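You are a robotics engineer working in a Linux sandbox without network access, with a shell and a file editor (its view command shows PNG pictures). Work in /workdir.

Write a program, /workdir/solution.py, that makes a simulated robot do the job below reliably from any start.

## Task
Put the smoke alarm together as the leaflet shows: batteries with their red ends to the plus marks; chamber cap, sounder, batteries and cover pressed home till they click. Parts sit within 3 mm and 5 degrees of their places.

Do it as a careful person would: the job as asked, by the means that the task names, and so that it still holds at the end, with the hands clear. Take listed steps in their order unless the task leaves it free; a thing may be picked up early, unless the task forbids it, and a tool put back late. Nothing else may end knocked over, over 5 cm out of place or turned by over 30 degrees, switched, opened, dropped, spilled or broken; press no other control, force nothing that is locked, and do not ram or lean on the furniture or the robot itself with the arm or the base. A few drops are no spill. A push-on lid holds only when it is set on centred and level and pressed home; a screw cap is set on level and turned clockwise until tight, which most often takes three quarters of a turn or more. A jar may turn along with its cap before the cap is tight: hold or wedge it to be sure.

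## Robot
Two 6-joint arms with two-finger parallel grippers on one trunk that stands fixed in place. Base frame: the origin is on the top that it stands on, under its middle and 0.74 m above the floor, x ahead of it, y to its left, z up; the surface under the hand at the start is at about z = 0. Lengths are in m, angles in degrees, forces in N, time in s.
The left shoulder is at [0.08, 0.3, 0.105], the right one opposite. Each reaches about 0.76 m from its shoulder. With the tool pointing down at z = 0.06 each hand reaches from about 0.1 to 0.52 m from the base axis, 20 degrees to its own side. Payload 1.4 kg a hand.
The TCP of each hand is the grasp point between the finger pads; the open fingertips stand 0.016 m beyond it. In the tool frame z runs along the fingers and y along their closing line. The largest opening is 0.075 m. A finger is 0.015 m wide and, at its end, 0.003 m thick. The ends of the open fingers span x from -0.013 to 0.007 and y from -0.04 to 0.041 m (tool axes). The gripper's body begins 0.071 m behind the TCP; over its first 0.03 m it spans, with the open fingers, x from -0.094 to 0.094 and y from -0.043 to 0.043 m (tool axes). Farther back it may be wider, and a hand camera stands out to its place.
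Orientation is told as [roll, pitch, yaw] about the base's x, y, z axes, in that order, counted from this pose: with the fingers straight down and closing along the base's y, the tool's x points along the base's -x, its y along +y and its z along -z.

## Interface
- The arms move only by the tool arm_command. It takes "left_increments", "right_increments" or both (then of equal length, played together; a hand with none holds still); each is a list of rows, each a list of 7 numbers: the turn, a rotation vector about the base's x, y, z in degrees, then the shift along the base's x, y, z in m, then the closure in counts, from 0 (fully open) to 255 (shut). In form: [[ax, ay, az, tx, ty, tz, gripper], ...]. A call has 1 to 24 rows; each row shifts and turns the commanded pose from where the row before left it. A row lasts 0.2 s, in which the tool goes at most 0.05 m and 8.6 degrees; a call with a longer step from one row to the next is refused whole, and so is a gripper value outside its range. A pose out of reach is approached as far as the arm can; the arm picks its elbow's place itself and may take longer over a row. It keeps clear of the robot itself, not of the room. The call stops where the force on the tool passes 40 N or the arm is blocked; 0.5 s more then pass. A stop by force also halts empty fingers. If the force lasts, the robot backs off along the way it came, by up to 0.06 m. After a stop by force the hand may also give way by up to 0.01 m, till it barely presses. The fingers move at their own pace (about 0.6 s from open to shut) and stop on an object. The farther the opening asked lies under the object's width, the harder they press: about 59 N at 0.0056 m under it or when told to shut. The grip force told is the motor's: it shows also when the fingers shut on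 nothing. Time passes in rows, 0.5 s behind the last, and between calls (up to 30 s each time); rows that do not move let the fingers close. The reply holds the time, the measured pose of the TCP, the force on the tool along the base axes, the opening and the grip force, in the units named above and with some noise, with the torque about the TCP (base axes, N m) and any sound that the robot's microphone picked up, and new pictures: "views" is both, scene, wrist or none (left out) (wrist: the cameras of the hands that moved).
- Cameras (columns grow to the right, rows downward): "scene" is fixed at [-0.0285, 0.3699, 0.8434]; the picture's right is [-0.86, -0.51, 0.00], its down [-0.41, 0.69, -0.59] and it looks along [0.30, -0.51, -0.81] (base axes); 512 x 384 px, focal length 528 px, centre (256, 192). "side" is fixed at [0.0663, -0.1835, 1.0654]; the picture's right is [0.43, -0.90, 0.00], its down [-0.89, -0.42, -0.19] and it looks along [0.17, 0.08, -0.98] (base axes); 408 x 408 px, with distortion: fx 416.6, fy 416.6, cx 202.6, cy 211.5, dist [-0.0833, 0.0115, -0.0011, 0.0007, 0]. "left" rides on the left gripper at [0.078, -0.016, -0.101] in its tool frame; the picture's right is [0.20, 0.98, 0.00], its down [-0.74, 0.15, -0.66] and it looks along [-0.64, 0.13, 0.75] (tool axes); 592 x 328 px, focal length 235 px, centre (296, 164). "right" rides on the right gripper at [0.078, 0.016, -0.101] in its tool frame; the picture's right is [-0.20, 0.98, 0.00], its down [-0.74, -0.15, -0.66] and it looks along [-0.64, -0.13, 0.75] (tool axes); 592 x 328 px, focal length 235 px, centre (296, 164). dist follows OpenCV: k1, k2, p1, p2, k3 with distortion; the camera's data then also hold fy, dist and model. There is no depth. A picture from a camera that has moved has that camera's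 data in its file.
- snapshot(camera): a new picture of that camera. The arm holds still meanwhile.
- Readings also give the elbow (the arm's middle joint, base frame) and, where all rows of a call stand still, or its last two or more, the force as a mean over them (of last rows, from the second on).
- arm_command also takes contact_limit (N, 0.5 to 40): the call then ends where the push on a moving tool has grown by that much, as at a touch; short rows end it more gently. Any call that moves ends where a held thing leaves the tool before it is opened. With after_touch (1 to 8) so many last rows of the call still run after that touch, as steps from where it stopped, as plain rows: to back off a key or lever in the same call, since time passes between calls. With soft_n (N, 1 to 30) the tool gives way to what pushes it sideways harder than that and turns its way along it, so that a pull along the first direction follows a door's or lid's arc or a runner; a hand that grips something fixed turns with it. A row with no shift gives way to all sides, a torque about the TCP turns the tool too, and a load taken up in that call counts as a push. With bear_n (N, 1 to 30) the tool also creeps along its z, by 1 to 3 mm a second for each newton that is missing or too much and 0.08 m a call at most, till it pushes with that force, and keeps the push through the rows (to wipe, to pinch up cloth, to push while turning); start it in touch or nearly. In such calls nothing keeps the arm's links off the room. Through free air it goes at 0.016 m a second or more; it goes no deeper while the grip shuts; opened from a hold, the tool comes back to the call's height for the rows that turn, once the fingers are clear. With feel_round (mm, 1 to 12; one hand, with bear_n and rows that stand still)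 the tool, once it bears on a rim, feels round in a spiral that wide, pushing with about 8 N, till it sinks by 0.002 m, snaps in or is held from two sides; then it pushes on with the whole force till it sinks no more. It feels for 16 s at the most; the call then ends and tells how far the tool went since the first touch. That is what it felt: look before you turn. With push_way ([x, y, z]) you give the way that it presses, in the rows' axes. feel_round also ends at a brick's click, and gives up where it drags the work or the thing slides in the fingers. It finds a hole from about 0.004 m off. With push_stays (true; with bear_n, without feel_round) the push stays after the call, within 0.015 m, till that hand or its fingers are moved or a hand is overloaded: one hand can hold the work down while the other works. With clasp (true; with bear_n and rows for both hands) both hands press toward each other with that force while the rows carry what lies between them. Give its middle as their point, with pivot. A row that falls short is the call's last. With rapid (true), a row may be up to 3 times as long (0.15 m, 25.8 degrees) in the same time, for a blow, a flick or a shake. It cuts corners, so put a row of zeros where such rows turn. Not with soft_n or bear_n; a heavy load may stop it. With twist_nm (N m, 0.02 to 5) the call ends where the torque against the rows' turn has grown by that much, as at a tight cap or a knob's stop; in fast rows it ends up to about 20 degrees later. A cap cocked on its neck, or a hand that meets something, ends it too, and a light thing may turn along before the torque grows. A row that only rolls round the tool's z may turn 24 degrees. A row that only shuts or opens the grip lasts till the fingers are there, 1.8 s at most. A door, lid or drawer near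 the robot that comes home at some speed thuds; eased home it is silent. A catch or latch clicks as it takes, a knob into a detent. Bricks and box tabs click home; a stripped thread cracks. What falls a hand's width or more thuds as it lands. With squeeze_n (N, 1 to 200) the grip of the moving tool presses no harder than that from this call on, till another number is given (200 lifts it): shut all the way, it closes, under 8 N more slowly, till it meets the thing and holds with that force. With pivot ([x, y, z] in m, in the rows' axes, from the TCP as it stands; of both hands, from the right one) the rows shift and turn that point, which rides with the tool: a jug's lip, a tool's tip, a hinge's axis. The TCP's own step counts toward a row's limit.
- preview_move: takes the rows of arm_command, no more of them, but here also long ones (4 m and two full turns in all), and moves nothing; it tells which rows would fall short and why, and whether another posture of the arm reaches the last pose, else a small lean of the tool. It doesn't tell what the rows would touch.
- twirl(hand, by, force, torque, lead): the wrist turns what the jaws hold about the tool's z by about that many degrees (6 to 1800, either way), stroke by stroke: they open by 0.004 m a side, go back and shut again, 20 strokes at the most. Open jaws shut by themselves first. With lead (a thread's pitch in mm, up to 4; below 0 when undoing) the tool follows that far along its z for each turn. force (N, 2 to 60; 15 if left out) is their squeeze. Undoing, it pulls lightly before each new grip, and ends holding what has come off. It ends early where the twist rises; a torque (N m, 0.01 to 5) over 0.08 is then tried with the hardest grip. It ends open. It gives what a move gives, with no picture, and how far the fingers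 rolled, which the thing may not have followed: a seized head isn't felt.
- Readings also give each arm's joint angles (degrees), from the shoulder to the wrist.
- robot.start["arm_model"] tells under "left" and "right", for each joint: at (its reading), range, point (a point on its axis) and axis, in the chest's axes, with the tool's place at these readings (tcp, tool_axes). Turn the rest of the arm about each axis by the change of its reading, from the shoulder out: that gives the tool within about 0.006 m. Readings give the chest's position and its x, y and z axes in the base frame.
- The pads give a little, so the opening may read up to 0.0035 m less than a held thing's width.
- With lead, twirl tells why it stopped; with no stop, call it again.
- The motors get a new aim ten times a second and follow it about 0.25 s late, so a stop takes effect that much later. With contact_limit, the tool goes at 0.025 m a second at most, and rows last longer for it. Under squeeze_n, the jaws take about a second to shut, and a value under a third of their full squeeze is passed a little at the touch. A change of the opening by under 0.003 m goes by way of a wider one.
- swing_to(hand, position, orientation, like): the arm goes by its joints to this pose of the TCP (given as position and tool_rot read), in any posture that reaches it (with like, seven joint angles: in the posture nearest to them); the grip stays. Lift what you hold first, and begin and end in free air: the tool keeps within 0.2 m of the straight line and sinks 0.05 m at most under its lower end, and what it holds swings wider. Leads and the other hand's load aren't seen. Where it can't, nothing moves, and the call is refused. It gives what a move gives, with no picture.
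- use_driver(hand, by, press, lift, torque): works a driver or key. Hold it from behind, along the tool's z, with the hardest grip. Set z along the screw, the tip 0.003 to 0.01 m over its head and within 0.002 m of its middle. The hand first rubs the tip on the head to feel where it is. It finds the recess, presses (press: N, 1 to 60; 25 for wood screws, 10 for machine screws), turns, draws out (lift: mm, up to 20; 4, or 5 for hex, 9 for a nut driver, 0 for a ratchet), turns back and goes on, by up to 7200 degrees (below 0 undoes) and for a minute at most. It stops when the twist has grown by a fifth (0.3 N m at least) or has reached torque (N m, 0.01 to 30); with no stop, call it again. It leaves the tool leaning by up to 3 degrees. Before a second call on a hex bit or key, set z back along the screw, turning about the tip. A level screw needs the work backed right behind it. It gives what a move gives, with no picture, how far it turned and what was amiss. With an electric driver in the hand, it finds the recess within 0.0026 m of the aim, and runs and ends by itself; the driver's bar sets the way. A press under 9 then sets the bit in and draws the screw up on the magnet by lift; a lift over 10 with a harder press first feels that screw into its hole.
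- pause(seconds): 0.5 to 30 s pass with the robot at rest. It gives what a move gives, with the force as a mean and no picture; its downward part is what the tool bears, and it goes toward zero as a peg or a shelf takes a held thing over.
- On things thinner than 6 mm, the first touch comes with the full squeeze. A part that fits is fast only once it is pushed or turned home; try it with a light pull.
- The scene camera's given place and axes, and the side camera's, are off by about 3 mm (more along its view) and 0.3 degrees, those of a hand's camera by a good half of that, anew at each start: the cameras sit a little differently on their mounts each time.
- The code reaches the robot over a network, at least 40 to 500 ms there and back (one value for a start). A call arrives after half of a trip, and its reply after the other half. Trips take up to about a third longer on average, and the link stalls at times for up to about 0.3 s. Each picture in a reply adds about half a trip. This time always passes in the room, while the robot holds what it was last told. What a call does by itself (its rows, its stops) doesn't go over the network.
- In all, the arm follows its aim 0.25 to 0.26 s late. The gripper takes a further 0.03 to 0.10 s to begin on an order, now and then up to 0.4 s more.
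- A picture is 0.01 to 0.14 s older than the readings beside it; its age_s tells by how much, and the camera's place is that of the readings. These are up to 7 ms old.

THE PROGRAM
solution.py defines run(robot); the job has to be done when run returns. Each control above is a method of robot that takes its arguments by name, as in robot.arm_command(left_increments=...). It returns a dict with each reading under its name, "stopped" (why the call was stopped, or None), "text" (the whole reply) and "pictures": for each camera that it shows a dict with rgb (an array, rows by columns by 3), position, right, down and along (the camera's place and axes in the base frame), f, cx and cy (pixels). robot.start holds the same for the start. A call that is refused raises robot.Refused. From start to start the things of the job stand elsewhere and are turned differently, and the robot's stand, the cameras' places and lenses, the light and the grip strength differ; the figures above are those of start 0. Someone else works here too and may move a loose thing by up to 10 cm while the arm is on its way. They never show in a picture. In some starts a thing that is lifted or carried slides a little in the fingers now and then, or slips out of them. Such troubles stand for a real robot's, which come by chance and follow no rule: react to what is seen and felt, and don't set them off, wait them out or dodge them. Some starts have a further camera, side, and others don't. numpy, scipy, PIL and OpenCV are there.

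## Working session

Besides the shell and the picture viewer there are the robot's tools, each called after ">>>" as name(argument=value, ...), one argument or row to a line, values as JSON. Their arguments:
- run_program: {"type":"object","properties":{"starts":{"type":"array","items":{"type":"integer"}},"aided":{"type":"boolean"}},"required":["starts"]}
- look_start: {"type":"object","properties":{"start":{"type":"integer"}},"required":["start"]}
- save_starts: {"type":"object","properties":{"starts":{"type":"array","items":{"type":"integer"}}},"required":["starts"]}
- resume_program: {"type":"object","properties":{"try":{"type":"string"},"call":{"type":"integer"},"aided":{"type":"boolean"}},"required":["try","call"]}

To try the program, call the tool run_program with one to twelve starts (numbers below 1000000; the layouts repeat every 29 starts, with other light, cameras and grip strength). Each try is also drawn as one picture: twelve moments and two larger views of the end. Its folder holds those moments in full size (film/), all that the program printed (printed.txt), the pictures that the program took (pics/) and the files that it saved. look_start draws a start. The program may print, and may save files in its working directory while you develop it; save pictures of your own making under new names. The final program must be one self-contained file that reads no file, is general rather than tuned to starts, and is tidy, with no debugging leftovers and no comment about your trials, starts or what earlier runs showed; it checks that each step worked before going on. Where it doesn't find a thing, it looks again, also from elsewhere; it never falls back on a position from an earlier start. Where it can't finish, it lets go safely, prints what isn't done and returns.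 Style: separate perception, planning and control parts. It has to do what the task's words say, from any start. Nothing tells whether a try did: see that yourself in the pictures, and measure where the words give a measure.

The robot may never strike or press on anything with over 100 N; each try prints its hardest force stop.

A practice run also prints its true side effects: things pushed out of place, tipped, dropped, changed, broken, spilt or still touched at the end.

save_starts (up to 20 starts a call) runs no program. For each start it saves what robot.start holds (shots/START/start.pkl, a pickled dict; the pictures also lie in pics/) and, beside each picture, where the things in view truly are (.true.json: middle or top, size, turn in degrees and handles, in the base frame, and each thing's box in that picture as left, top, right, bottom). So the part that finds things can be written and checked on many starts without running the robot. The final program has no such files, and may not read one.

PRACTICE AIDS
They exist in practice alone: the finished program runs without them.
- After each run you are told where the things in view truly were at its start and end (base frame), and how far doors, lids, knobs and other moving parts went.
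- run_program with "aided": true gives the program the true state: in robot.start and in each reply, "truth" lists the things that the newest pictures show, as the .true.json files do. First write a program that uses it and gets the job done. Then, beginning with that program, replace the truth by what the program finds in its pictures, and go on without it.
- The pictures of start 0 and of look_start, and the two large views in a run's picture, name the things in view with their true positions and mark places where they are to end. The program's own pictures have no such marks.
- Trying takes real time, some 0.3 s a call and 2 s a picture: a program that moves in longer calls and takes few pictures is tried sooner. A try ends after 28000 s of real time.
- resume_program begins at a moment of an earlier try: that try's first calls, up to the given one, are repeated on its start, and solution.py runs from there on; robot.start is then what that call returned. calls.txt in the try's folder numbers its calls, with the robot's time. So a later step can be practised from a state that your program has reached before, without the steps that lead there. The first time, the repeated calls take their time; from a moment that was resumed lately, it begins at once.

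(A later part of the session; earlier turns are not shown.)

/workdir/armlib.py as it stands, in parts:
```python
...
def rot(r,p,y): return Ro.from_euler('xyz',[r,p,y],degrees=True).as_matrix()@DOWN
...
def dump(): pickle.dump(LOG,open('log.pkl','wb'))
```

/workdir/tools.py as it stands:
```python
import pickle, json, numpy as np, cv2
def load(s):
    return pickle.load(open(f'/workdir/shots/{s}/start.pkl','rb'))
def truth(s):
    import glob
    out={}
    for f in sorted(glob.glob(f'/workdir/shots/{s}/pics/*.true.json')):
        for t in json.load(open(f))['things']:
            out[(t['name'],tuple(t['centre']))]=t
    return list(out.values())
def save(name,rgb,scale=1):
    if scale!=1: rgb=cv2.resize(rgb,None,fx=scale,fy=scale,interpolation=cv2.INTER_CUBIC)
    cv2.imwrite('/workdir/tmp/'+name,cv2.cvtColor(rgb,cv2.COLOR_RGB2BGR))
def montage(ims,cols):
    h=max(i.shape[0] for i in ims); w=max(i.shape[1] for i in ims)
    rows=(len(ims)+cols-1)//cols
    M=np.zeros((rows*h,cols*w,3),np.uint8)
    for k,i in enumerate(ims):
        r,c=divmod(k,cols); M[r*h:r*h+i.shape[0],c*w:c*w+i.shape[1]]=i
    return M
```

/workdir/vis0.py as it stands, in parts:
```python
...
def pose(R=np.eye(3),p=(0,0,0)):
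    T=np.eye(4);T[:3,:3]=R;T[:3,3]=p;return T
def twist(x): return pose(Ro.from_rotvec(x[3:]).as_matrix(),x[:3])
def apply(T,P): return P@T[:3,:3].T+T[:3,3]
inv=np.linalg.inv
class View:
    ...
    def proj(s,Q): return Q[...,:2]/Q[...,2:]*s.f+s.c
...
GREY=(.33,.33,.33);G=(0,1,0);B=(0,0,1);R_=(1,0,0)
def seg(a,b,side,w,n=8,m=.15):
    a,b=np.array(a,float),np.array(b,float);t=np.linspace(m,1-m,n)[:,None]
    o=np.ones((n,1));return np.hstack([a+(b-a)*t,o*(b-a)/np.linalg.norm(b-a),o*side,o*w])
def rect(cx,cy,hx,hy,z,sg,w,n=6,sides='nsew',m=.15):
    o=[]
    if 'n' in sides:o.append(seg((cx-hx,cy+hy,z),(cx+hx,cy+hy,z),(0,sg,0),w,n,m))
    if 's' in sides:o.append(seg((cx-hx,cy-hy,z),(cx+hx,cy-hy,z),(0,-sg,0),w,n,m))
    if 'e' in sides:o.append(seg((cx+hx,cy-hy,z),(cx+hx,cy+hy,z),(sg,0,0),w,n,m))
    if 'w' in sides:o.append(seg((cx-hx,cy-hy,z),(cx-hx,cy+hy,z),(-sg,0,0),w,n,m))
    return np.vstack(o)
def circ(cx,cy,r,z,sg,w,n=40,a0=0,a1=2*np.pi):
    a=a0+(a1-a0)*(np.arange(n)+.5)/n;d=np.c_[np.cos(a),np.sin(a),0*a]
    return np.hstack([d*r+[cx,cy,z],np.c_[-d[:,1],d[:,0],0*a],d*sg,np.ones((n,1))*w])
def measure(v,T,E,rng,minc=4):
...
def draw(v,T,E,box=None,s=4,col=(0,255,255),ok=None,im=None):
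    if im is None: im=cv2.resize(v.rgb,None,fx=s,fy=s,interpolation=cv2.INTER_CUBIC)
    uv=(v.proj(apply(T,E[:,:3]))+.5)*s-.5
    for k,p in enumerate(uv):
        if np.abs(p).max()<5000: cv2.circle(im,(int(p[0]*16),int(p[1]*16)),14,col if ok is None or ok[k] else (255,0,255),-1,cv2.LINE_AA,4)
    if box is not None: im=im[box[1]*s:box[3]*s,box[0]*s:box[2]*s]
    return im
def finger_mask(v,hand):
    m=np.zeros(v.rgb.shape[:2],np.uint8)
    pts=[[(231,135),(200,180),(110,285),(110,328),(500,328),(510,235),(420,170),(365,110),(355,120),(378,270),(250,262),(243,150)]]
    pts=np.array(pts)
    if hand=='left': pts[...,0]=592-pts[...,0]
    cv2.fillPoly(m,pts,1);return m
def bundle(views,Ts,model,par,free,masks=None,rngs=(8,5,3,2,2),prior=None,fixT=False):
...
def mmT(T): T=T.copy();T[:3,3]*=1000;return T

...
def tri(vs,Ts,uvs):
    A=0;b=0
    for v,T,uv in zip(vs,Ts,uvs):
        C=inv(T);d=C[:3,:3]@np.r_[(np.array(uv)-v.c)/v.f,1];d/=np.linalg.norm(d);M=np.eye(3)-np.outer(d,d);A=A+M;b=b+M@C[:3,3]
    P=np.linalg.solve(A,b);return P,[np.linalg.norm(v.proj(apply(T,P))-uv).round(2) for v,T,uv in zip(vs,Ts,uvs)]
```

View /workdir/tmp/a.png

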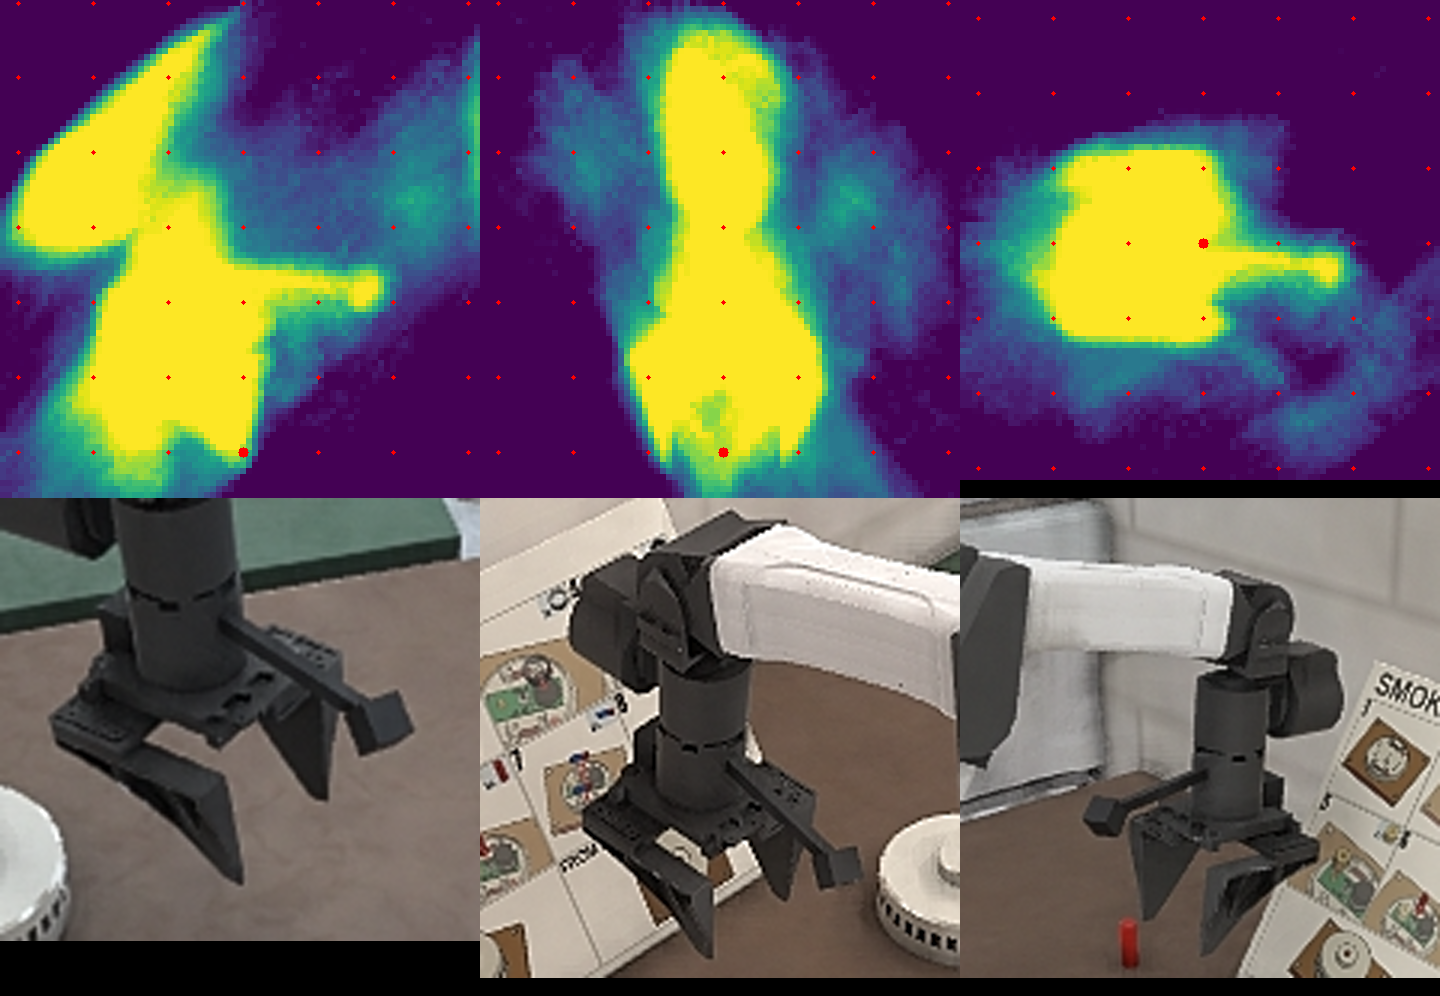

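View /workdir/tmp/b.png

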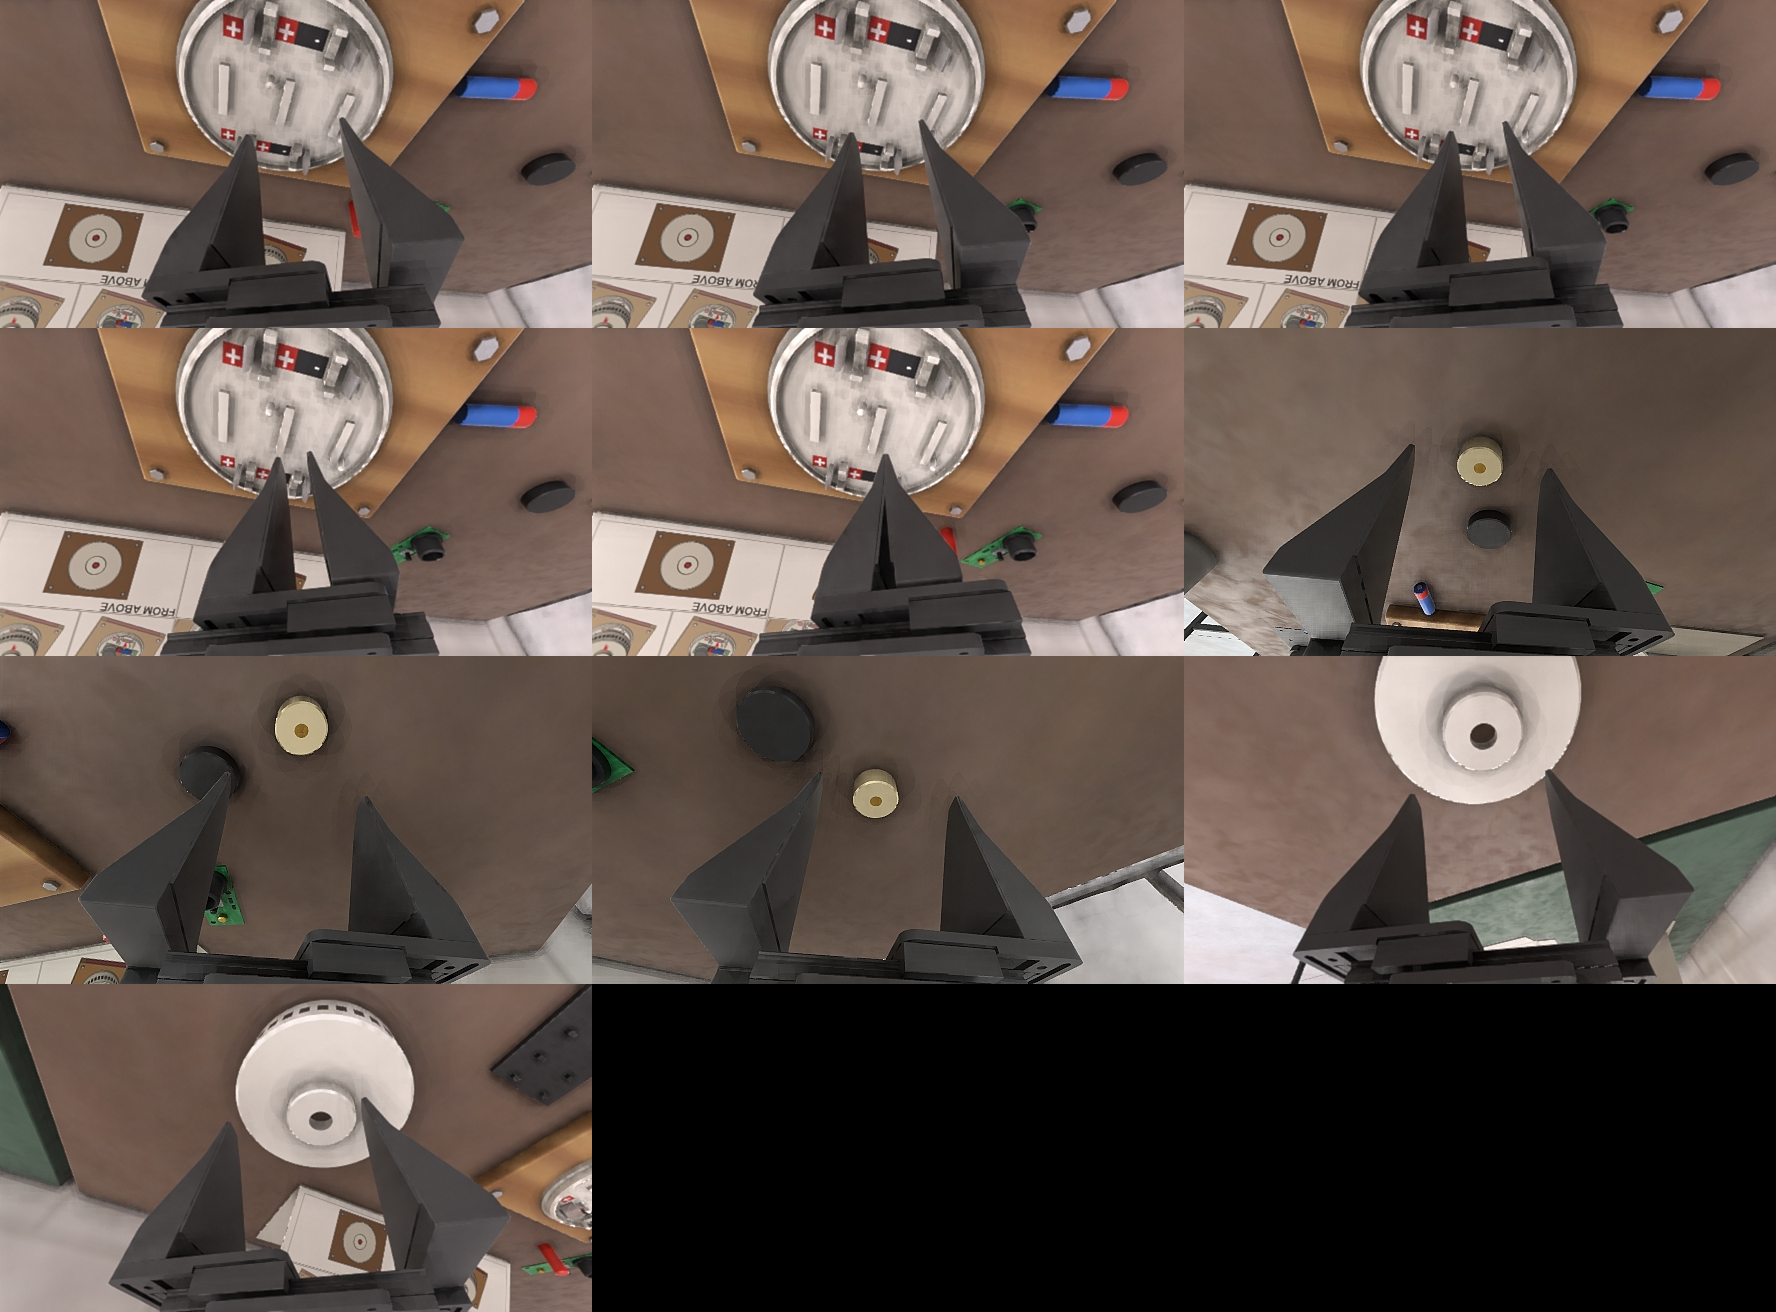

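```bash
cd /workdir
cat >> vis0.py <<'E'
def fit(v,T,E,mask=None,rngs=(12,8,5,3,2,2),prior=None):
    for rng in rngs:
        ok,n,q,b=measure(v,T,E,rng)
        if mask is not None:
            qi=np.clip(q.round().astype(int),0,[591,327]);ok&=mask[qi[:,1],qi[:,0]]==0
        P,n,q=E[ok,:3],n[ok],q[ok]
        for it in range(6):
            Q=apply(T,P);r=((v.proj(Q)-q)*n).sum(1)
            g=v.f/Q[:,2:]*np.c_[n,-(n*Q[:,:2]).sum(1)/Q[:,2]];g=g@T[:3,:3]
            J=np.c_[g,np.cross(P,g)];w=1/(1+(r/(rng/5))**2)
            H=J.T@(J*w[:,None])+np.diag([.01]*3+[100]*3)
            T=T@twist(-np.linalg.solve(H,J.T@(w*r)))
    return T,np.median(np.abs(r)),(np.abs(r)<.5).sum()
WOOD=(.7,.3,-1)
BP=dict(px=38.98,py=-37.15,ph=5.42,zf=27.26,bx=44.83,ry=-10,bh=5.92,rh=6,ky=5,sy=-3.16,hx=89.17,hy=111.59,zb=17.31,r1=68.11,z1=30.32)
def base_model(p,c):
    o=[]
    for s in(-1,1):
        o+=[rect(s*p['px'],p['py'],p['ph'],p['ph'],p['zf'],1,G,5),rect(s*p['bx'],p['ry'],p['bh'],p['rh'],p['zf'],1,G,5,'ew'),rect(s*p['bx'],p['ky'],p['bh'],9,p['zf'],1,G,8,'ew'),seg((s*p['bx']-6,p['sy'],p['zf']),(s*p['bx']+6,p['sy'],p['zf']),(0,-1,0),(1,-1,0),5)]
    sides=('n' if c[1]<110 else '')+('s' if c[1]>-110 else '')+('e' if c[0]<85 else '')+('w' if c[0]>-85 else '')
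    o.append(rect(0,0,p['hx'],p['hy'],p['zb'],-1,WOOD,40,sides,.04))
    a=np.arctan2(c[1],c[0])
    o.append(circ(0,0,p['r1'],p['z1'],-1,B,50,a+1.7,a+2*np.pi-1.7))
    return np.vstack(o)
E
cat > cal0.py <<'E'
from vis0 import *
import armlib as al
data={}
for s,c in ((4,(321,-190)),(10,(321,210)),(15,(321,-90))):
    L=pickle.load(open(f'runs/006_start{s}/log.pkl','rb'));W=pose(p=(*c,0))
    print('start',s)
    for i,d in enumerate(L):
        if d['tag']!='base':continue
        h=d['hand'];v=View(d['pictures'][h]);N=mmT(v.T);T=inv(N)@W
        T,med,n=fit(v,T,base_model(BP,inv(T)[:3,3]),finger_mask(v,h),(16,12,8,5,3,2,2))
        A=W@inv(T);tool=pose(al.rot(*d[h+'_tool_rot']),np.array(d[h+'_position'])*1000);C=inv(tool)@N;t2=A@inv(C)
        q=np.delete(d[h+'_joint angles'],2)
        print(i,h[0],q.round().astype(int),round(med,2),n,'tcp',(t2[:3,3]-tool[:3,3]).round(1),'rot',Ro.from_matrix(A[:3,:3]@N[:3,:3].T).as_rotvec(degrees=True).round(1),C[:3,3].round(1))
        data.setdefault((s,h),[]).append((tool,C,T,med,n,W,i))
pickle.dump(data,open('tmp/cal0.pkl','wb'))
E
python3 cal0.py
```

```text
start 4
2 l [62 42 47 61 90  0] 0.27 80 tcp [ 22.8 -11.   -4.4] rot [5.3 8.9 2.6] [  77.9  -16.  -100.6]
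3 l [61 41 55 55 90 48] 0.58 57 tcp [ 6.7 -5.2 -3.2] rot [4.2 5.9 1.6] [  77.6  -15.8 -100.7]
4 l [ 63  41  55  55  90 -48] 0.25 80 tcp [  0.3 -18.2 -13.9] rot [ 4.1 -1.6  2.1] [  77.8  -16.3 -100.7]
6 r [23 12 88 80 89  0] 0.51 60 tcp [ -9.6 -26.9 -11.1] rot [13.4 -9.   1.1] [  76.9   15.9 -101.3]
7 r [ 23  12 100  67  90   0] 0.12 213 tcp [ 1.5 10.1  0.5] rot [ 0.9 -6.9  3. ] [  76.7   15.8 -101.3]
8 r [ 31  13 100  67  90 -41] 0.58 29 tcp [-7.8  2.   1.8] rot [ 3.1 -7.2 -4.8] [  77.5   15.3 -101.2]
9 r [ 32   3 112  65  90 -91] 0.26 61 tcp [ 2.5 -8.7 -4.7] rot [ 9.6 -2.  -3.8] [  77.8   15.1 -101.6]
10 r [ 27   6 100  74  90 -47] 0.32 74 tcp [ -2.8 -13.9 -16.4] rot [13.2 -8.   1.7] [  77.3   15.3 -101.1]
11 r [ 17  10 104  66  90  44] 0.12 220 tcp [-0.   6.6  0.5] rot [ 0.4 -7.3  3.4] [  76.8   16.3 -101.5]
12 r [ 10   3 112  65  90  86] 0.12 202 tcp [-1.5  3.8  3.4] rot [-0.6 -7.5  3.3] [  77.3   16.7 -101.6]
13 r [ 22 -15 124  50  89  60] 0.86 29 tcp [20.   9.6  6.3] rot [ -3.1   0.3 -19.4] [  77.3   16.4 -101.4]
14 r [ 23 -25 118  63  90   0] 0.29 46 tcp [25.  12.2 -3.5] rot [-2.5  5.  -1.7] [  76.5   15.9 -100.8]
15 r [23 35 71 86 90  0] 0.16 102 tcp [0.3 3.8 0.6] rot [ 3.3 -5.   4.5] [  77.3   15.8 -101.3]
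16 r [ 23  14 100  66  90   0] 0.1 209 tcp [ 1.8 10.2 -0.4] rot [ 0.7 -6.8  3. ] [  76.8   16.1 -101.4]
start 10
2 l [19 10 91 80 90  0] 0.13 221 tcp [2.3 6.4 3. ] rot [ 2.1  3.2 -1. ] [  77.4  -16.8 -100.4]
3 l [ 19  10 102  67  90   0] 0.12 220 tcp [2.2 5.8 2.3] rot [ 2.2  3.3 -1.1] [  77.6  -16.5 -100. ]
4 l [ 11  11 102  66  90  41] 0.1 205 tcp [1.7 3.2 0.9] rot [ 1.4  3.4 -1.4] [  78.   -16.4 -100.3]
5 l [ 10   2 114  65  90  90] 0.11 204 tcp [ 0.5  3.6 -1.9] rot [ 1.3  3.4 -1.3] [  78.1  -16.2 -100.2]
6 l [ 15   4 102  74  90  47] 0.11 239 tcp [1.9 5.8 0.5] rot [ 1.9  3.1 -0.9] [  77.8  -16.5 -100.4]
7 l [ 25   8 106  66  90 -43] 0.1 203 tcp [3.  8.6 1.9] rot [ 2.7  3.  -0.9] [  77.1  -16.3 -100.3]
8 l [ 32   2 114  66  90 -86] 0.14 213 tcp [ 3.8 10.4 -0.4] rot [ 3.1  2.6 -1. ] [  77.4  -15.9 -100.4]
9 l [ 20 -16 125  51  90 -60] 0.17 187 tcp [ 1.2  6.4 -4.6] rot [ 2.8  3.3 -0.9] [  77.4  -16.1 -100. ]
10 l [ 19 -27 119  64  90  -1] 0.15 239 tcp [ 0.3  6.3 -4.3] rot [ 2.7  3.4 -0.8] [  77.9  -16.4 -100.2]
11 l [19 33 75 83 90  0] 0.15 139 tcp [4.9 5.  4.3] rot [ 2.   2.9 -1. ] [  77.5  -16.5 -100.5]
12 l [ 19  12 102  66  90   0] 0.12 214 tcp [2.2 6.1 1.9] rot [ 2.3  3.3 -1.2] [  77.1  -16.5 -100.4]
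43 r [63 50 33 66 90  0] 0.13 203 tcp [ 1.2  3.6 -1.5] rot [-0.8 -1.4  1.3] [  78.    16.  -101.9]
44 r [ 64  48  44  60  90 -49] 0.14 214 tcp [ 1.2  3.2 -2.2] rot [-0.9 -1.2  1.3] [  78.2   16.9 -102. ]
45 r [62 47 44 60 90 48] 0.13 232 tcp [-1.1  3.8 -2.6] rot [-0.8 -1.3  1.5] [  78.    15.2 -102.1]
start 15
2 l [51 46 50 84 90 94] 0.1 225 tcp [-2.  -7.4  0.5] rot [-0.9 -3.2  1.2] [  78.   -16.  -100.8]
3 l [ 64  46  49  84  90 -92] 0.13 198 tcp [ -5.4 -11.5   0.8] rot [-1.7 -2.5  1.5] [  77.4  -16.3 -100.6]
4 l [ 57  27  79  55  90 -60] 0.16 185 tcp [ -5.8 -10.7   5.7] rot [-1.5 -2.5  1.1] [  77.6  -16.7 -100.7]
5 l [56 16 80 59 90  0] 0.15 196 tcp [ -5.7 -11.2   5.9] rot [-1.6 -2.6  1.3] [  78.1  -16.7 -100.6]
7 r [39 24 72 84 90  0] 0.16 232 tcp [ 2.  -3.1  3.9] rot [-1.4 -0.6 -1.3] [  77.9   17.1 -101.5]
8 r [39 24 85 71 90  0] 0.15 227 tcp [ 0.9 -2.3  3.7] rot [-1.6 -0.4 -1.1] [  77.9   16.7 -100.9]
9 r [ 46  24  85  71  90 -42] 0.16 204 tcp [ 2.  -4.3  4.1] rot [-1.7 -0.7 -1.2] [  77.3   16.8 -101.5]
10 r [ 46  14  99  67  90 -92] 0.19 220 tcp [ 3.6 -6.2  3.9] rot [-1.8 -0.6 -1.3] [  76.8   16.4 -101.2]
11 r [ 42  17  86  77  90 -47] 0.17 213 tcp [ 0.9 -3.9  4.7] rot [-1.5 -0.7 -0.9] [  77.4   16.6 -101.1]
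12 r [34 20 89 69 90 44] 0.14 215 tcp [ 1.4 -1.2  2.5] rot [-1.5 -0.4 -0.8] [  78.3   16.3 -101. ]
13 r [28 14 99 67 90 88] 0.16 213 tcp [ 3.1 -1.5  1.2] rot [-1.6 -0.2 -0.9] [  78.3   15.5 -101.3]
14 r [ 38  -3 115  48  90  60] 0.17 196 tcp [ 2.4 -3.5  1.4] rot [-1.1  0.  -1.6] [  78.6   16.4 -101.3]
15 r [ 39 -14 111  59  90   0] 0.2 231 tcp [-0.  -5.4  1.7] rot [-1.   0.1 -1.7] [  77.9   16.8 -101.4]
16 r [39 24 87 70 90  0] 0.13 223 tcp [ 2.  -2.7  3. ] rot [-1.6 -0.5 -1.3] [  78.    16.9 -101.3]
```

```bash
cd /workdir; cat > t.py <<'E'
from tools import *
import armlib as al
np.set_printoptions(precision=2,suppress=True,linewidth=200)
def proj(p,P):
    Q=(np.array(P)-p['position'])@np.c_[p['right'],p['down'],p['along']];x=Q[...,0]/Q[...,2];y=Q[...,1]/Q[...,2]
    if 'dist' in p:
        r2=x*x+y*y;k=1+p['dist'][0]*r2+p['dist'][1]*r2*r2;x=x*k;y=y*k
    return np.stack([x*p['f']+p['cx']-.5,y*p['f']+p['cy']-.5],-1)
o=[];rows=[]
for s in range(40):
    st=load(s)
    for h in('left','right'):
        p=st['pictures'][h]
        if s<10: o.append(cv2.resize(p['rgb'][105:150,215:380],None,fx=3,fy=3,interpolation=2))
        R=al.rot(*st[h+'_tool_rot']);C=R.T@np.c_[p['right'],p['down'],p['along']]
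        if h=='right' and s<8: print(s,p['f'],p['cx'],p['cy'],'dist' in p,R.T@(p['position']-st[h+'_position'])*1000,al.Ro.from_matrix(C).as_euler('xyz',degrees=True))
    for c,p in st['pictures'].items():
        X,Y=np.meshgrid(np.arange(.1,.6,.01),np.arange(-.45,.35,.01));uv=proj(p,np.dstack([X,Y,0*X])).reshape(-1,2).round().astype(int)
        H,W=p['rgb'].shape[:2];k=(uv[:,0]>=0)&(uv[:,0]<W)&(uv[:,1]>=0)&(uv[:,1]<H)
        if c in('left','right'): px=p['rgb'][:110].reshape(-1,3).astype(float)
        else: px=p['rgb'][uv[k,1],uv[k,0]].astype(float)
        l=np.log(px+1);f=np.c_[l[:,0]-l[:,1],l[:,2]-l[:,1]];m=np.median(f,0)
        for i in range(10): kk=np.linalg.norm(f-m,axis=1)<.06;m=f[kk].mean(0)
        rows.append((s,c,*m,np.median(px[kk,1]),kk.mean()))
for c in('scene','side','left','right'):
    a=np.array([r[2:] for r in rows if r[1]==c]);print(c,np.percentile(a,[0,10,50,90,100],axis=0).T.ravel())
save('a.png',montage(o,4))
E
python3 t.py
```

```text
0 235.2 296.0 164.0 False [  78.18   15.97 -101.53] [-40.93   0.1  101.75]
1 235.2 296.0 164.0 False [  77.47   16.63 -101.45] [-41.05  -0.04 101.73]
2 235.2 296.0 164.0 False [  78.35   16.85 -101.15] [-41.11  -0.07 101.71]
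3 235.2 296.0 164.0 False [  78.61   16.51 -101.37] [-41.09   0.04 101.71]
4 235.2 296.0 164.0 False [  76.73   16.34 -101.53] [-41.04   0.08 101.74]
5 235.2 296.0 164.0 False [  77.08   16.19 -101.08] [-41.11   0.05 101.72]
6 235.2 296.0 164.0 False [  78.3    15.31 -101.16] [-41.09   0.04 101.56]
7 235.2 296.0 164.0 False [  78.61   16.65 -101.28] [-41.1   -0.04 101.7 ]
scene [  0.07   0.16   0.21   0.25   0.28  -0.22  -0.21  -0.16  -0.09  -0.07  69.    71.    82.5   94.3  115.     0.43   0.46   0.56   0.62   0.63]
side [  0.02   0.15   0.21   0.24   0.27  -0.23  -0.2   -0.15  -0.11   0.01  62.    71.    80.5   96.6  145.     0.4    0.46   0.55   0.64   0.67]
left [  0.12   0.14   0.2    0.23   0.26  -0.2   -0.19  -0.14  -0.09  -0.04  70.    83.8  102.   123.1  137.     0.46   0.61   0.74   0.9    0.94]
right [ -0.06   0.06   0.19   0.23   0.26  -0.22  -0.19  -0.15  -0.05  -0.01  70.    82.   103.   186.7  246.     0.19   0.31   0.61   0.8    0.95]
```

View /workdir/tmp/a.png

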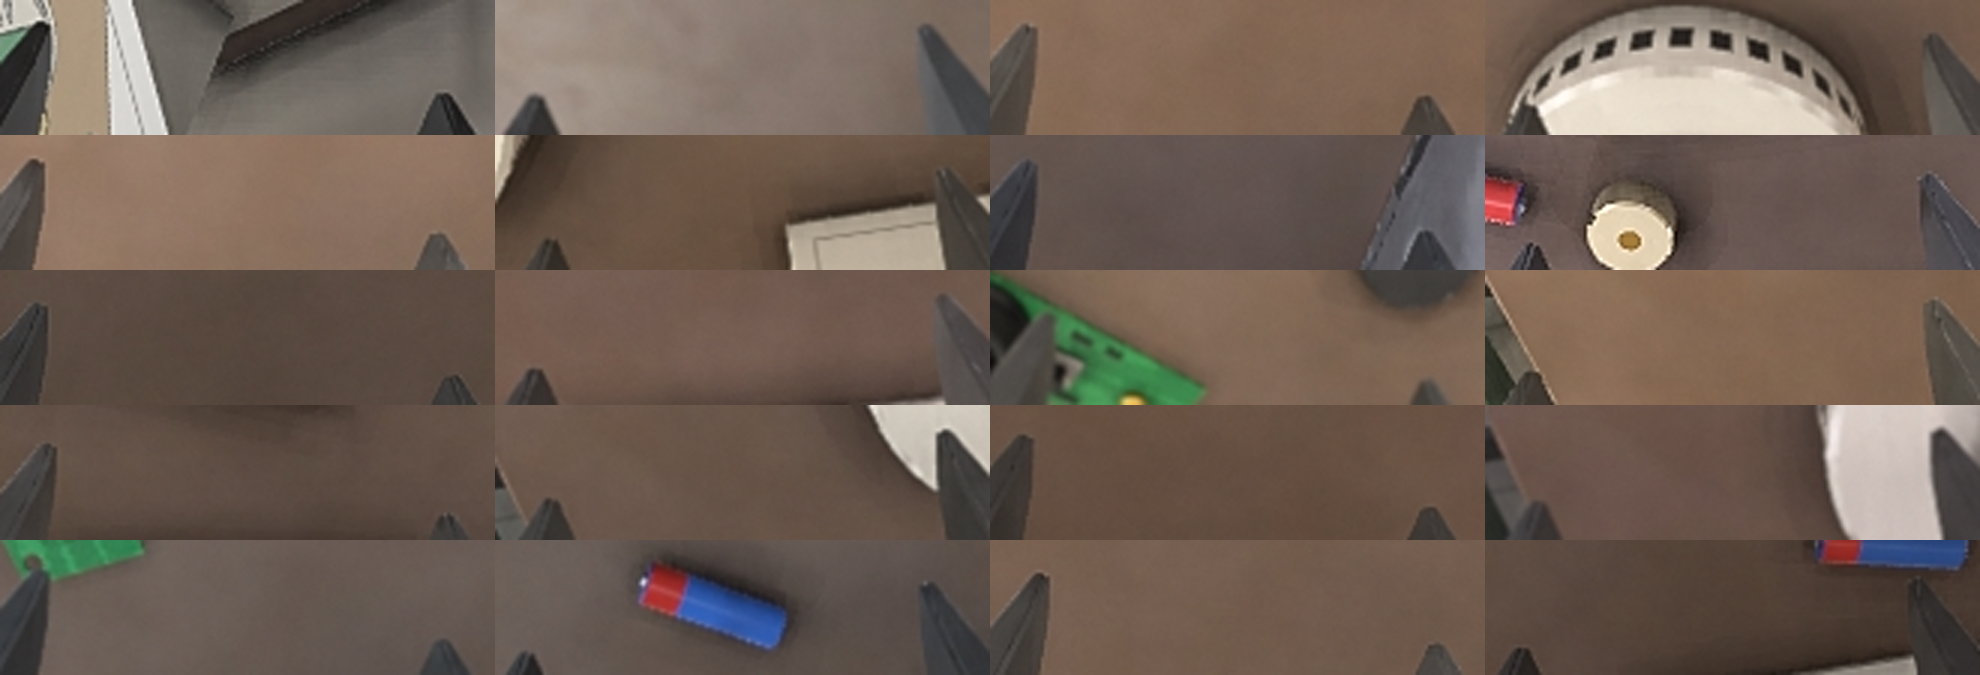

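```bash
cd /workdir; cat > t.py <<'E'
from vis0 import *
o=[]
for s in (4,10):
    L=pickle.load(open(f'runs/006_start{s}/log.pkl','rb'));F=[d for d in L if d['tag']=='fing'];h=F[0]['hand']
    for d in (F[0],F[3]):
        im=d['pictures'][h]['rgb'][105:305,130:470];im=(255*(im/255.)**.55).astype('u1');im=cv2.resize(im,None,fx=3,fy=3,interpolation=2)
        for x in range(140,470,20):
            for y in range(120,305,20): cv2.circle(im,((x-130)*3+1,(y-105)*3+1),3 if x%100==0 and y%100==0 else 1,(0,255,255),-1)
        o.append(im);print(h,d[h+'_opening'])
save('a.png',montage(o,2))
E
python3 t.py
```

```text
right 0.0512
right 0.0151
left 0.0509
left 0.0152
```

View /workdir/tmp/a.png

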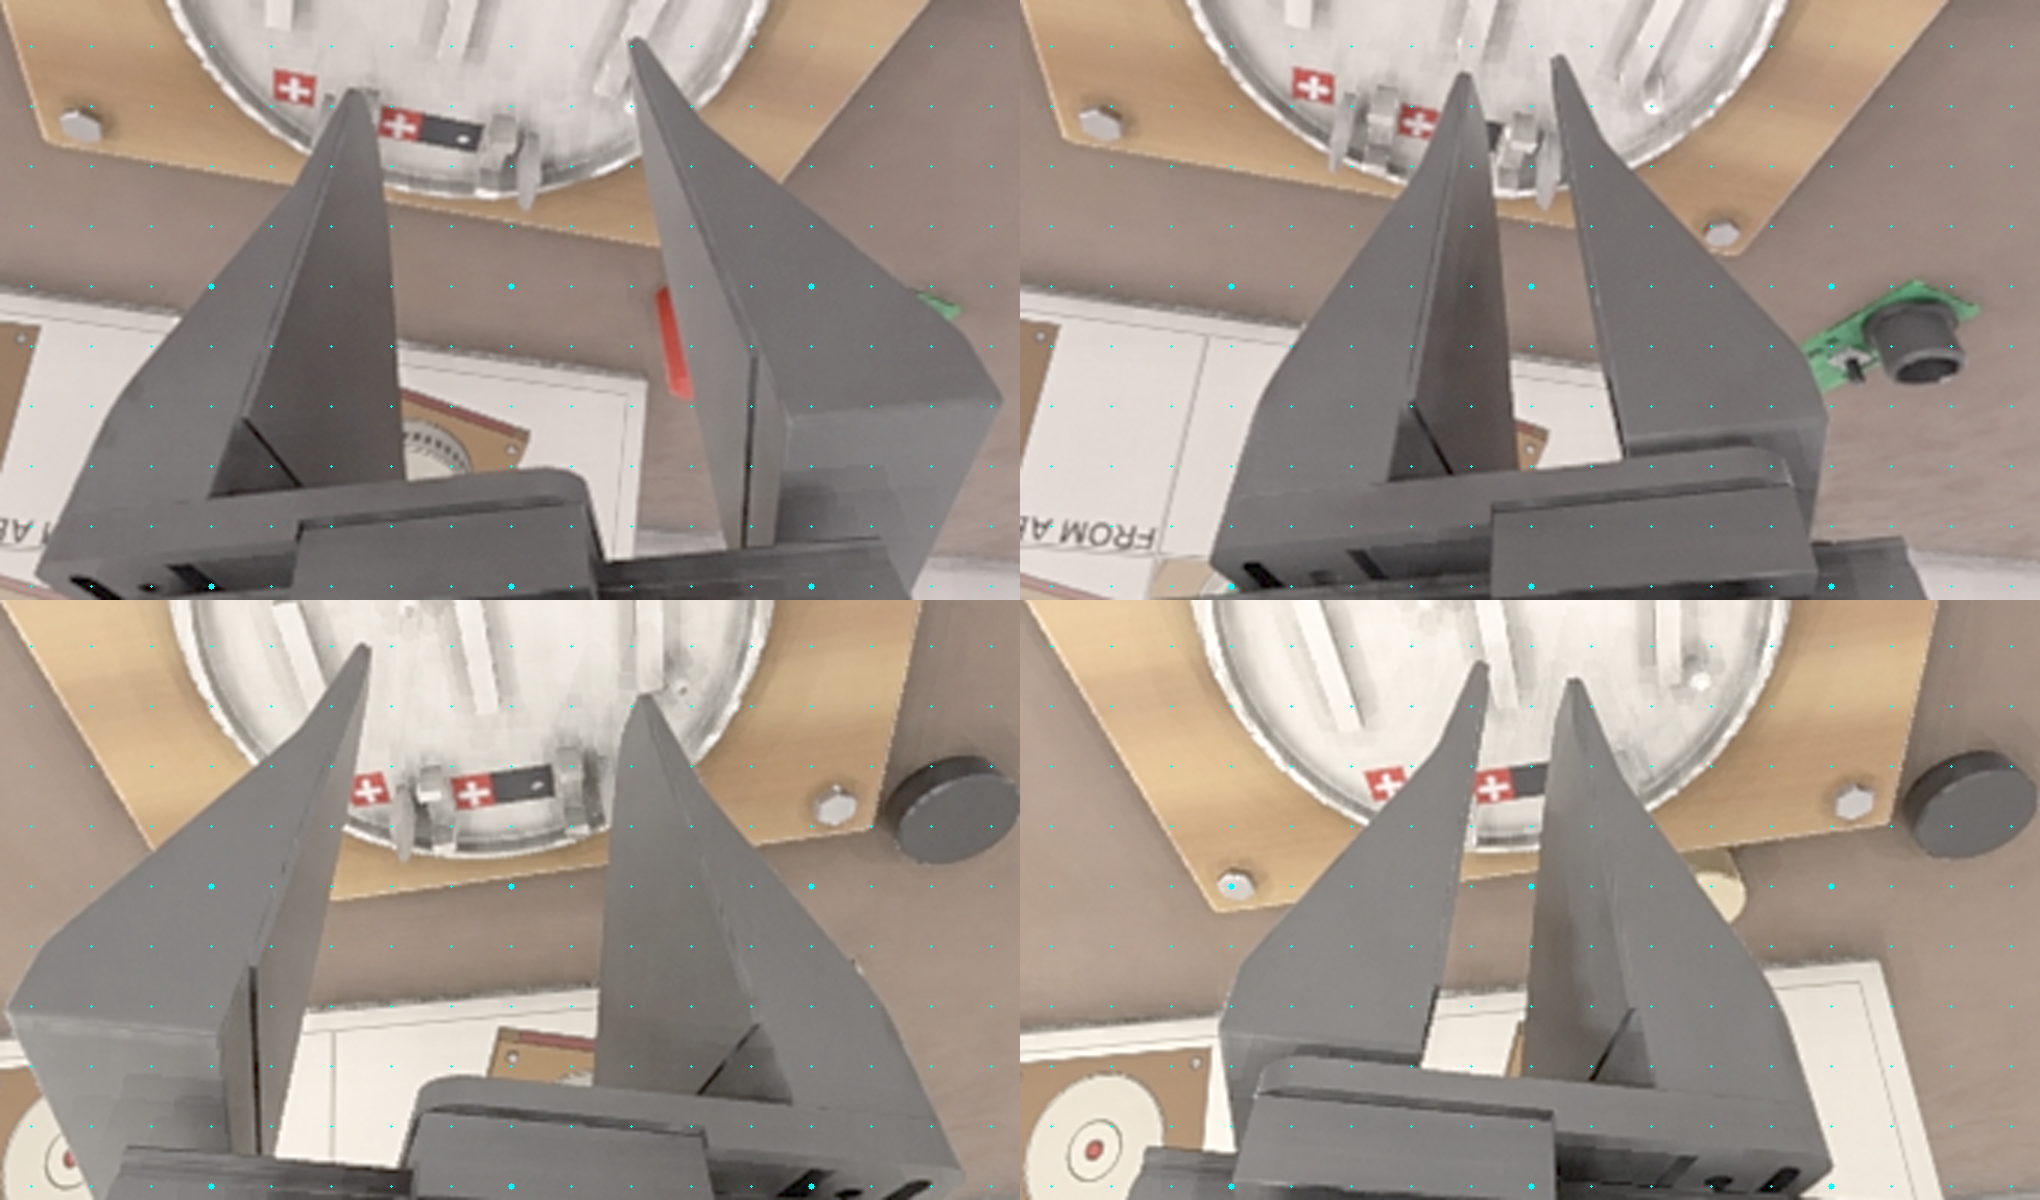

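```bash
cd /workdir; cat > t.py <<'E'
from vis0 import *
L=pickle.load(open(f'runs/006_start4/log.pkl','rb'));F=[d for d in L if d['tag']=='fing'];v=View(F[0]['pictures']['right'])
C=pose(Ro.from_euler('xyz',[-41.07,0,101.7],degrees=True).as_matrix(),(77.8,16.2,-101.2))
def uv(X,Y):return (130+(X-1)/3,105+(Y-1)/3)
for sg,pts in((1,dict(tip=(635,38,538,55),knee=(700,122,583,137),sh=(955,327,778,355),cor=(1001,402,808,418),inn=(790,420,608,443),pad=(752,355,592,385))),(-1,dict(tip=(352,90,445,73),knee=(312,168,413,152),sh=(125,390,248,390),cor=(50,530,200,505),bk=(376,122,462,100),pad=(246,418,391,402)))):
    for k,p in pts.items():
        print(sg,k,*tri([v,v],[inv(C)@pose(p=(0,sg*o/2,0)) for o in(51.2,15.1)],[uv(*p[:2]),uv(*p[2:])]))
for p in((376,122),(385,250),(404,480)):
    d=C[:3,:3]@np.r_[(np.array(uv(*p))-v.c)/v.f,1];print(C[:3,3]+d*(-25.6-C[1,3])/d[1])
for p in((345,112),(300,260),(246,418)):
    d=C[:3,:3]@np.r_[(np.array(uv(*p))-v.c)/v.f,1];print(C[:3,3]+d*(-25.6-C[1,3])/d[1])
E
python3 t.py
```

```text
1 tip [ 8.0857  1.9564 13.2631] [np.float64(0.05), np.float64(0.05)]
1 knee [  7.9182   7.9721 -13.4861] [np.float64(0.63), np.float64(0.62)]
1 sh [  9.1044  25.0789 -56.4222] [np.float64(1.28), np.float64(1.23)]
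1 cor [  7.4446  26.1459 -63.6238] [np.float64(0.67), np.float64(0.64)]
1 inn [  9.234    5.9379 -64.6215] [np.float64(0.73), np.float64(0.7)]
1 pad [  6.8505   4.8165 -55.7746] [np.float64(1.97), np.float64(1.91)]
-1 tip [10.063  -0.1636  9.4898] [np.float64(0.07), np.float64(0.08)]
-1 knee [ 7.1195 -5.468  -8.614 ] [np.float64(0.08), np.float64(0.09)]
-1 sh [  4.8433 -24.7265 -49.0802] [np.float64(2.54), np.float64(2.59)]
-1 cor [  8.7213 -23.3474 -67.4511] [np.float64(1.73), np.float64(1.76)]
-1 bk [ 0.5901  0.8209 12.7207] [np.float64(1.19), np.float64(1.21)]
-1 pad [  8.3668  -3.2477 -56.6512] [np.float64(0.11), np.float64(0.12)]
[ -1.6667 -25.6     14.7669]
[-16.3899 -25.6     -7.3424]
[-40.9583 -25.6    -41.2715]
[ 10.5922 -25.6      1.6248]
[ 11.5802 -25.6    -34.7612]
[ 13.3915 -25.6    -59.8327]
```

```bash
cd /workdir
cat > ba2.py <<'E'
from vis0 import *
L=pickle.load(open('runs/005_start1/log.pkl','rb'))
ids=range(45,51);V=[View(L[i]['pictures']['left']) for i in ids]
W=pose(Ro.from_euler('z',-162+90,degrees=True).as_matrix(),(107,130,0))
Ts=[inv(mmT(v.T))@W for v in V]
GR=(-1,1,0)
def model(p,c,fine=True):
    o=[rect(0,0,21,53,p['zt'],-1,GR,24,m=.04)]
    if fine:
        o+=[circ(p['ax'],p['ay'],p['ar'],p['zt'],1,G,16),circ(p['bx'],p['by'],p['br'],p['zt'],1,G,16)]
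        o+=[circ(0,p['gy'],p['gr'],p['gz'],-1,R_,16),rect(0,p['sy'],p['sh'],p['sh'],p['sz'],-1,(.5,-.3,.5),5)]
        a=np.arctan2(c[1]-p['cy'],c[0])
        o+=[circ(0,p['cy'],p['ci'],p['cz'],1,GREY,30),circ(0,p['cy'],p['cr'],p['cz2'],1,GREY,20,a+1.8,a+2*np.pi-1.8),circ(0,p['cy'],p['fr'],p['zt'],1,G,20,a-1.3,a+1.3)]
        a=np.arctan2(c[1],c[0]);o+=[circ(0,p['sy'],p['tr'],p['tz'],1,GREY,8,a+1.6,a+2*np.pi-1.6)]
    return np.vstack(o)
par=dict(zt=2,ax=-15.5,ay=-12,ar=3.3,bx=14,by=46,br=2.8,gy=32,gr=4,gz=10,sy=0,sh=6.5,sz=7,cy=-32,ci=12.5,cz=26,cr=15,cz2=25,fr=18,tr=2.5,tz=18)
M=[finger_mask(v,'left') for v in V]
for k in range(6): Ts[k],med,n=fit(V[k],Ts[k],model(par,None,False),M[k],(20,14,8,5,3,2));print(med,n)
par,Ts=bundle(V,Ts,model,par,[k for k in par if k!='zt'],M,(5,4,3,2,2))
print({k:round(float(v),2) for k,v in par.items()})
for v,T in zip(V,Ts):
    A=W@inv(T);N=mmT(v.T);print((A[:3,3]-N[:3,3]).round(1),Ro.from_matrix(A[:3,:3]@N[:3,:3].T).as_rotvec(degrees=True).round(2))
pickle.dump((par,Ts),open('tmp/ba2.pkl','wb'))
def box(k):
    c=V[k].proj(apply(Ts[k],np.array([0,0,8.]))).astype(int);x=c[0]-85;y=max(0,c[1]-75);return (x,y,x+170,y+150)
for v in V: v.rgb=(255*(v.rgb/255.)**.6).astype('u1')
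save('a.png',montage([draw(V[k],Ts[k],model(par,inv(Ts[k])[:3,3]),box(k),4) for k in range(6)],3))
E
python3 ba2.py
```

```text
0.07144586614861229 55
0.11071938358722448 87
0.06355670885442366 82
0.0903265214753669 88
0.11092401770163839 22
0.14864908578147656 56
5 n 1107 med 0.158
4 n 1101 med 0.147
3 n 1091 med 0.141
2 n 1046 med 0.121
2 n 1049 med 0.123
{'zt': 2.0, 'ax': -14.86, 'ay': -12.15, 'ar': 3.24, 'bx': 15.13, 'by': 45.99, 'br': 3.16, 'gy': 31.84, 'gr': 4.91, 'gz': 6.75, 'sy': -0.17, 'sh': 7.0, 'sz': 6.37, 'cy': -32.04, 'ci': 12.31, 'cz': 25.94, 'cr': 15.31, 'cz2': 24.73, 'fr': 18.79, 'tr': 3.31, 'tz': 16.67}
[ 9.1 -7.1 -4.3] [ 1.3  -1.49  8.75]
[12.1 -7.1 -5.7] [ 1.28 -1.67  9.03]
[-12.1  -3.5  -1.4] [ 1.5  -1.96  9.1 ]
[-11.9  -3.9  -1.3] [ 1.39 -1.81  9.08]
[ -59.5   43.3 -106.7] [-41.8  -11.07   8.65]
[-20.2 -57.6  16.8] [27.07 -8.73  7.04]
```

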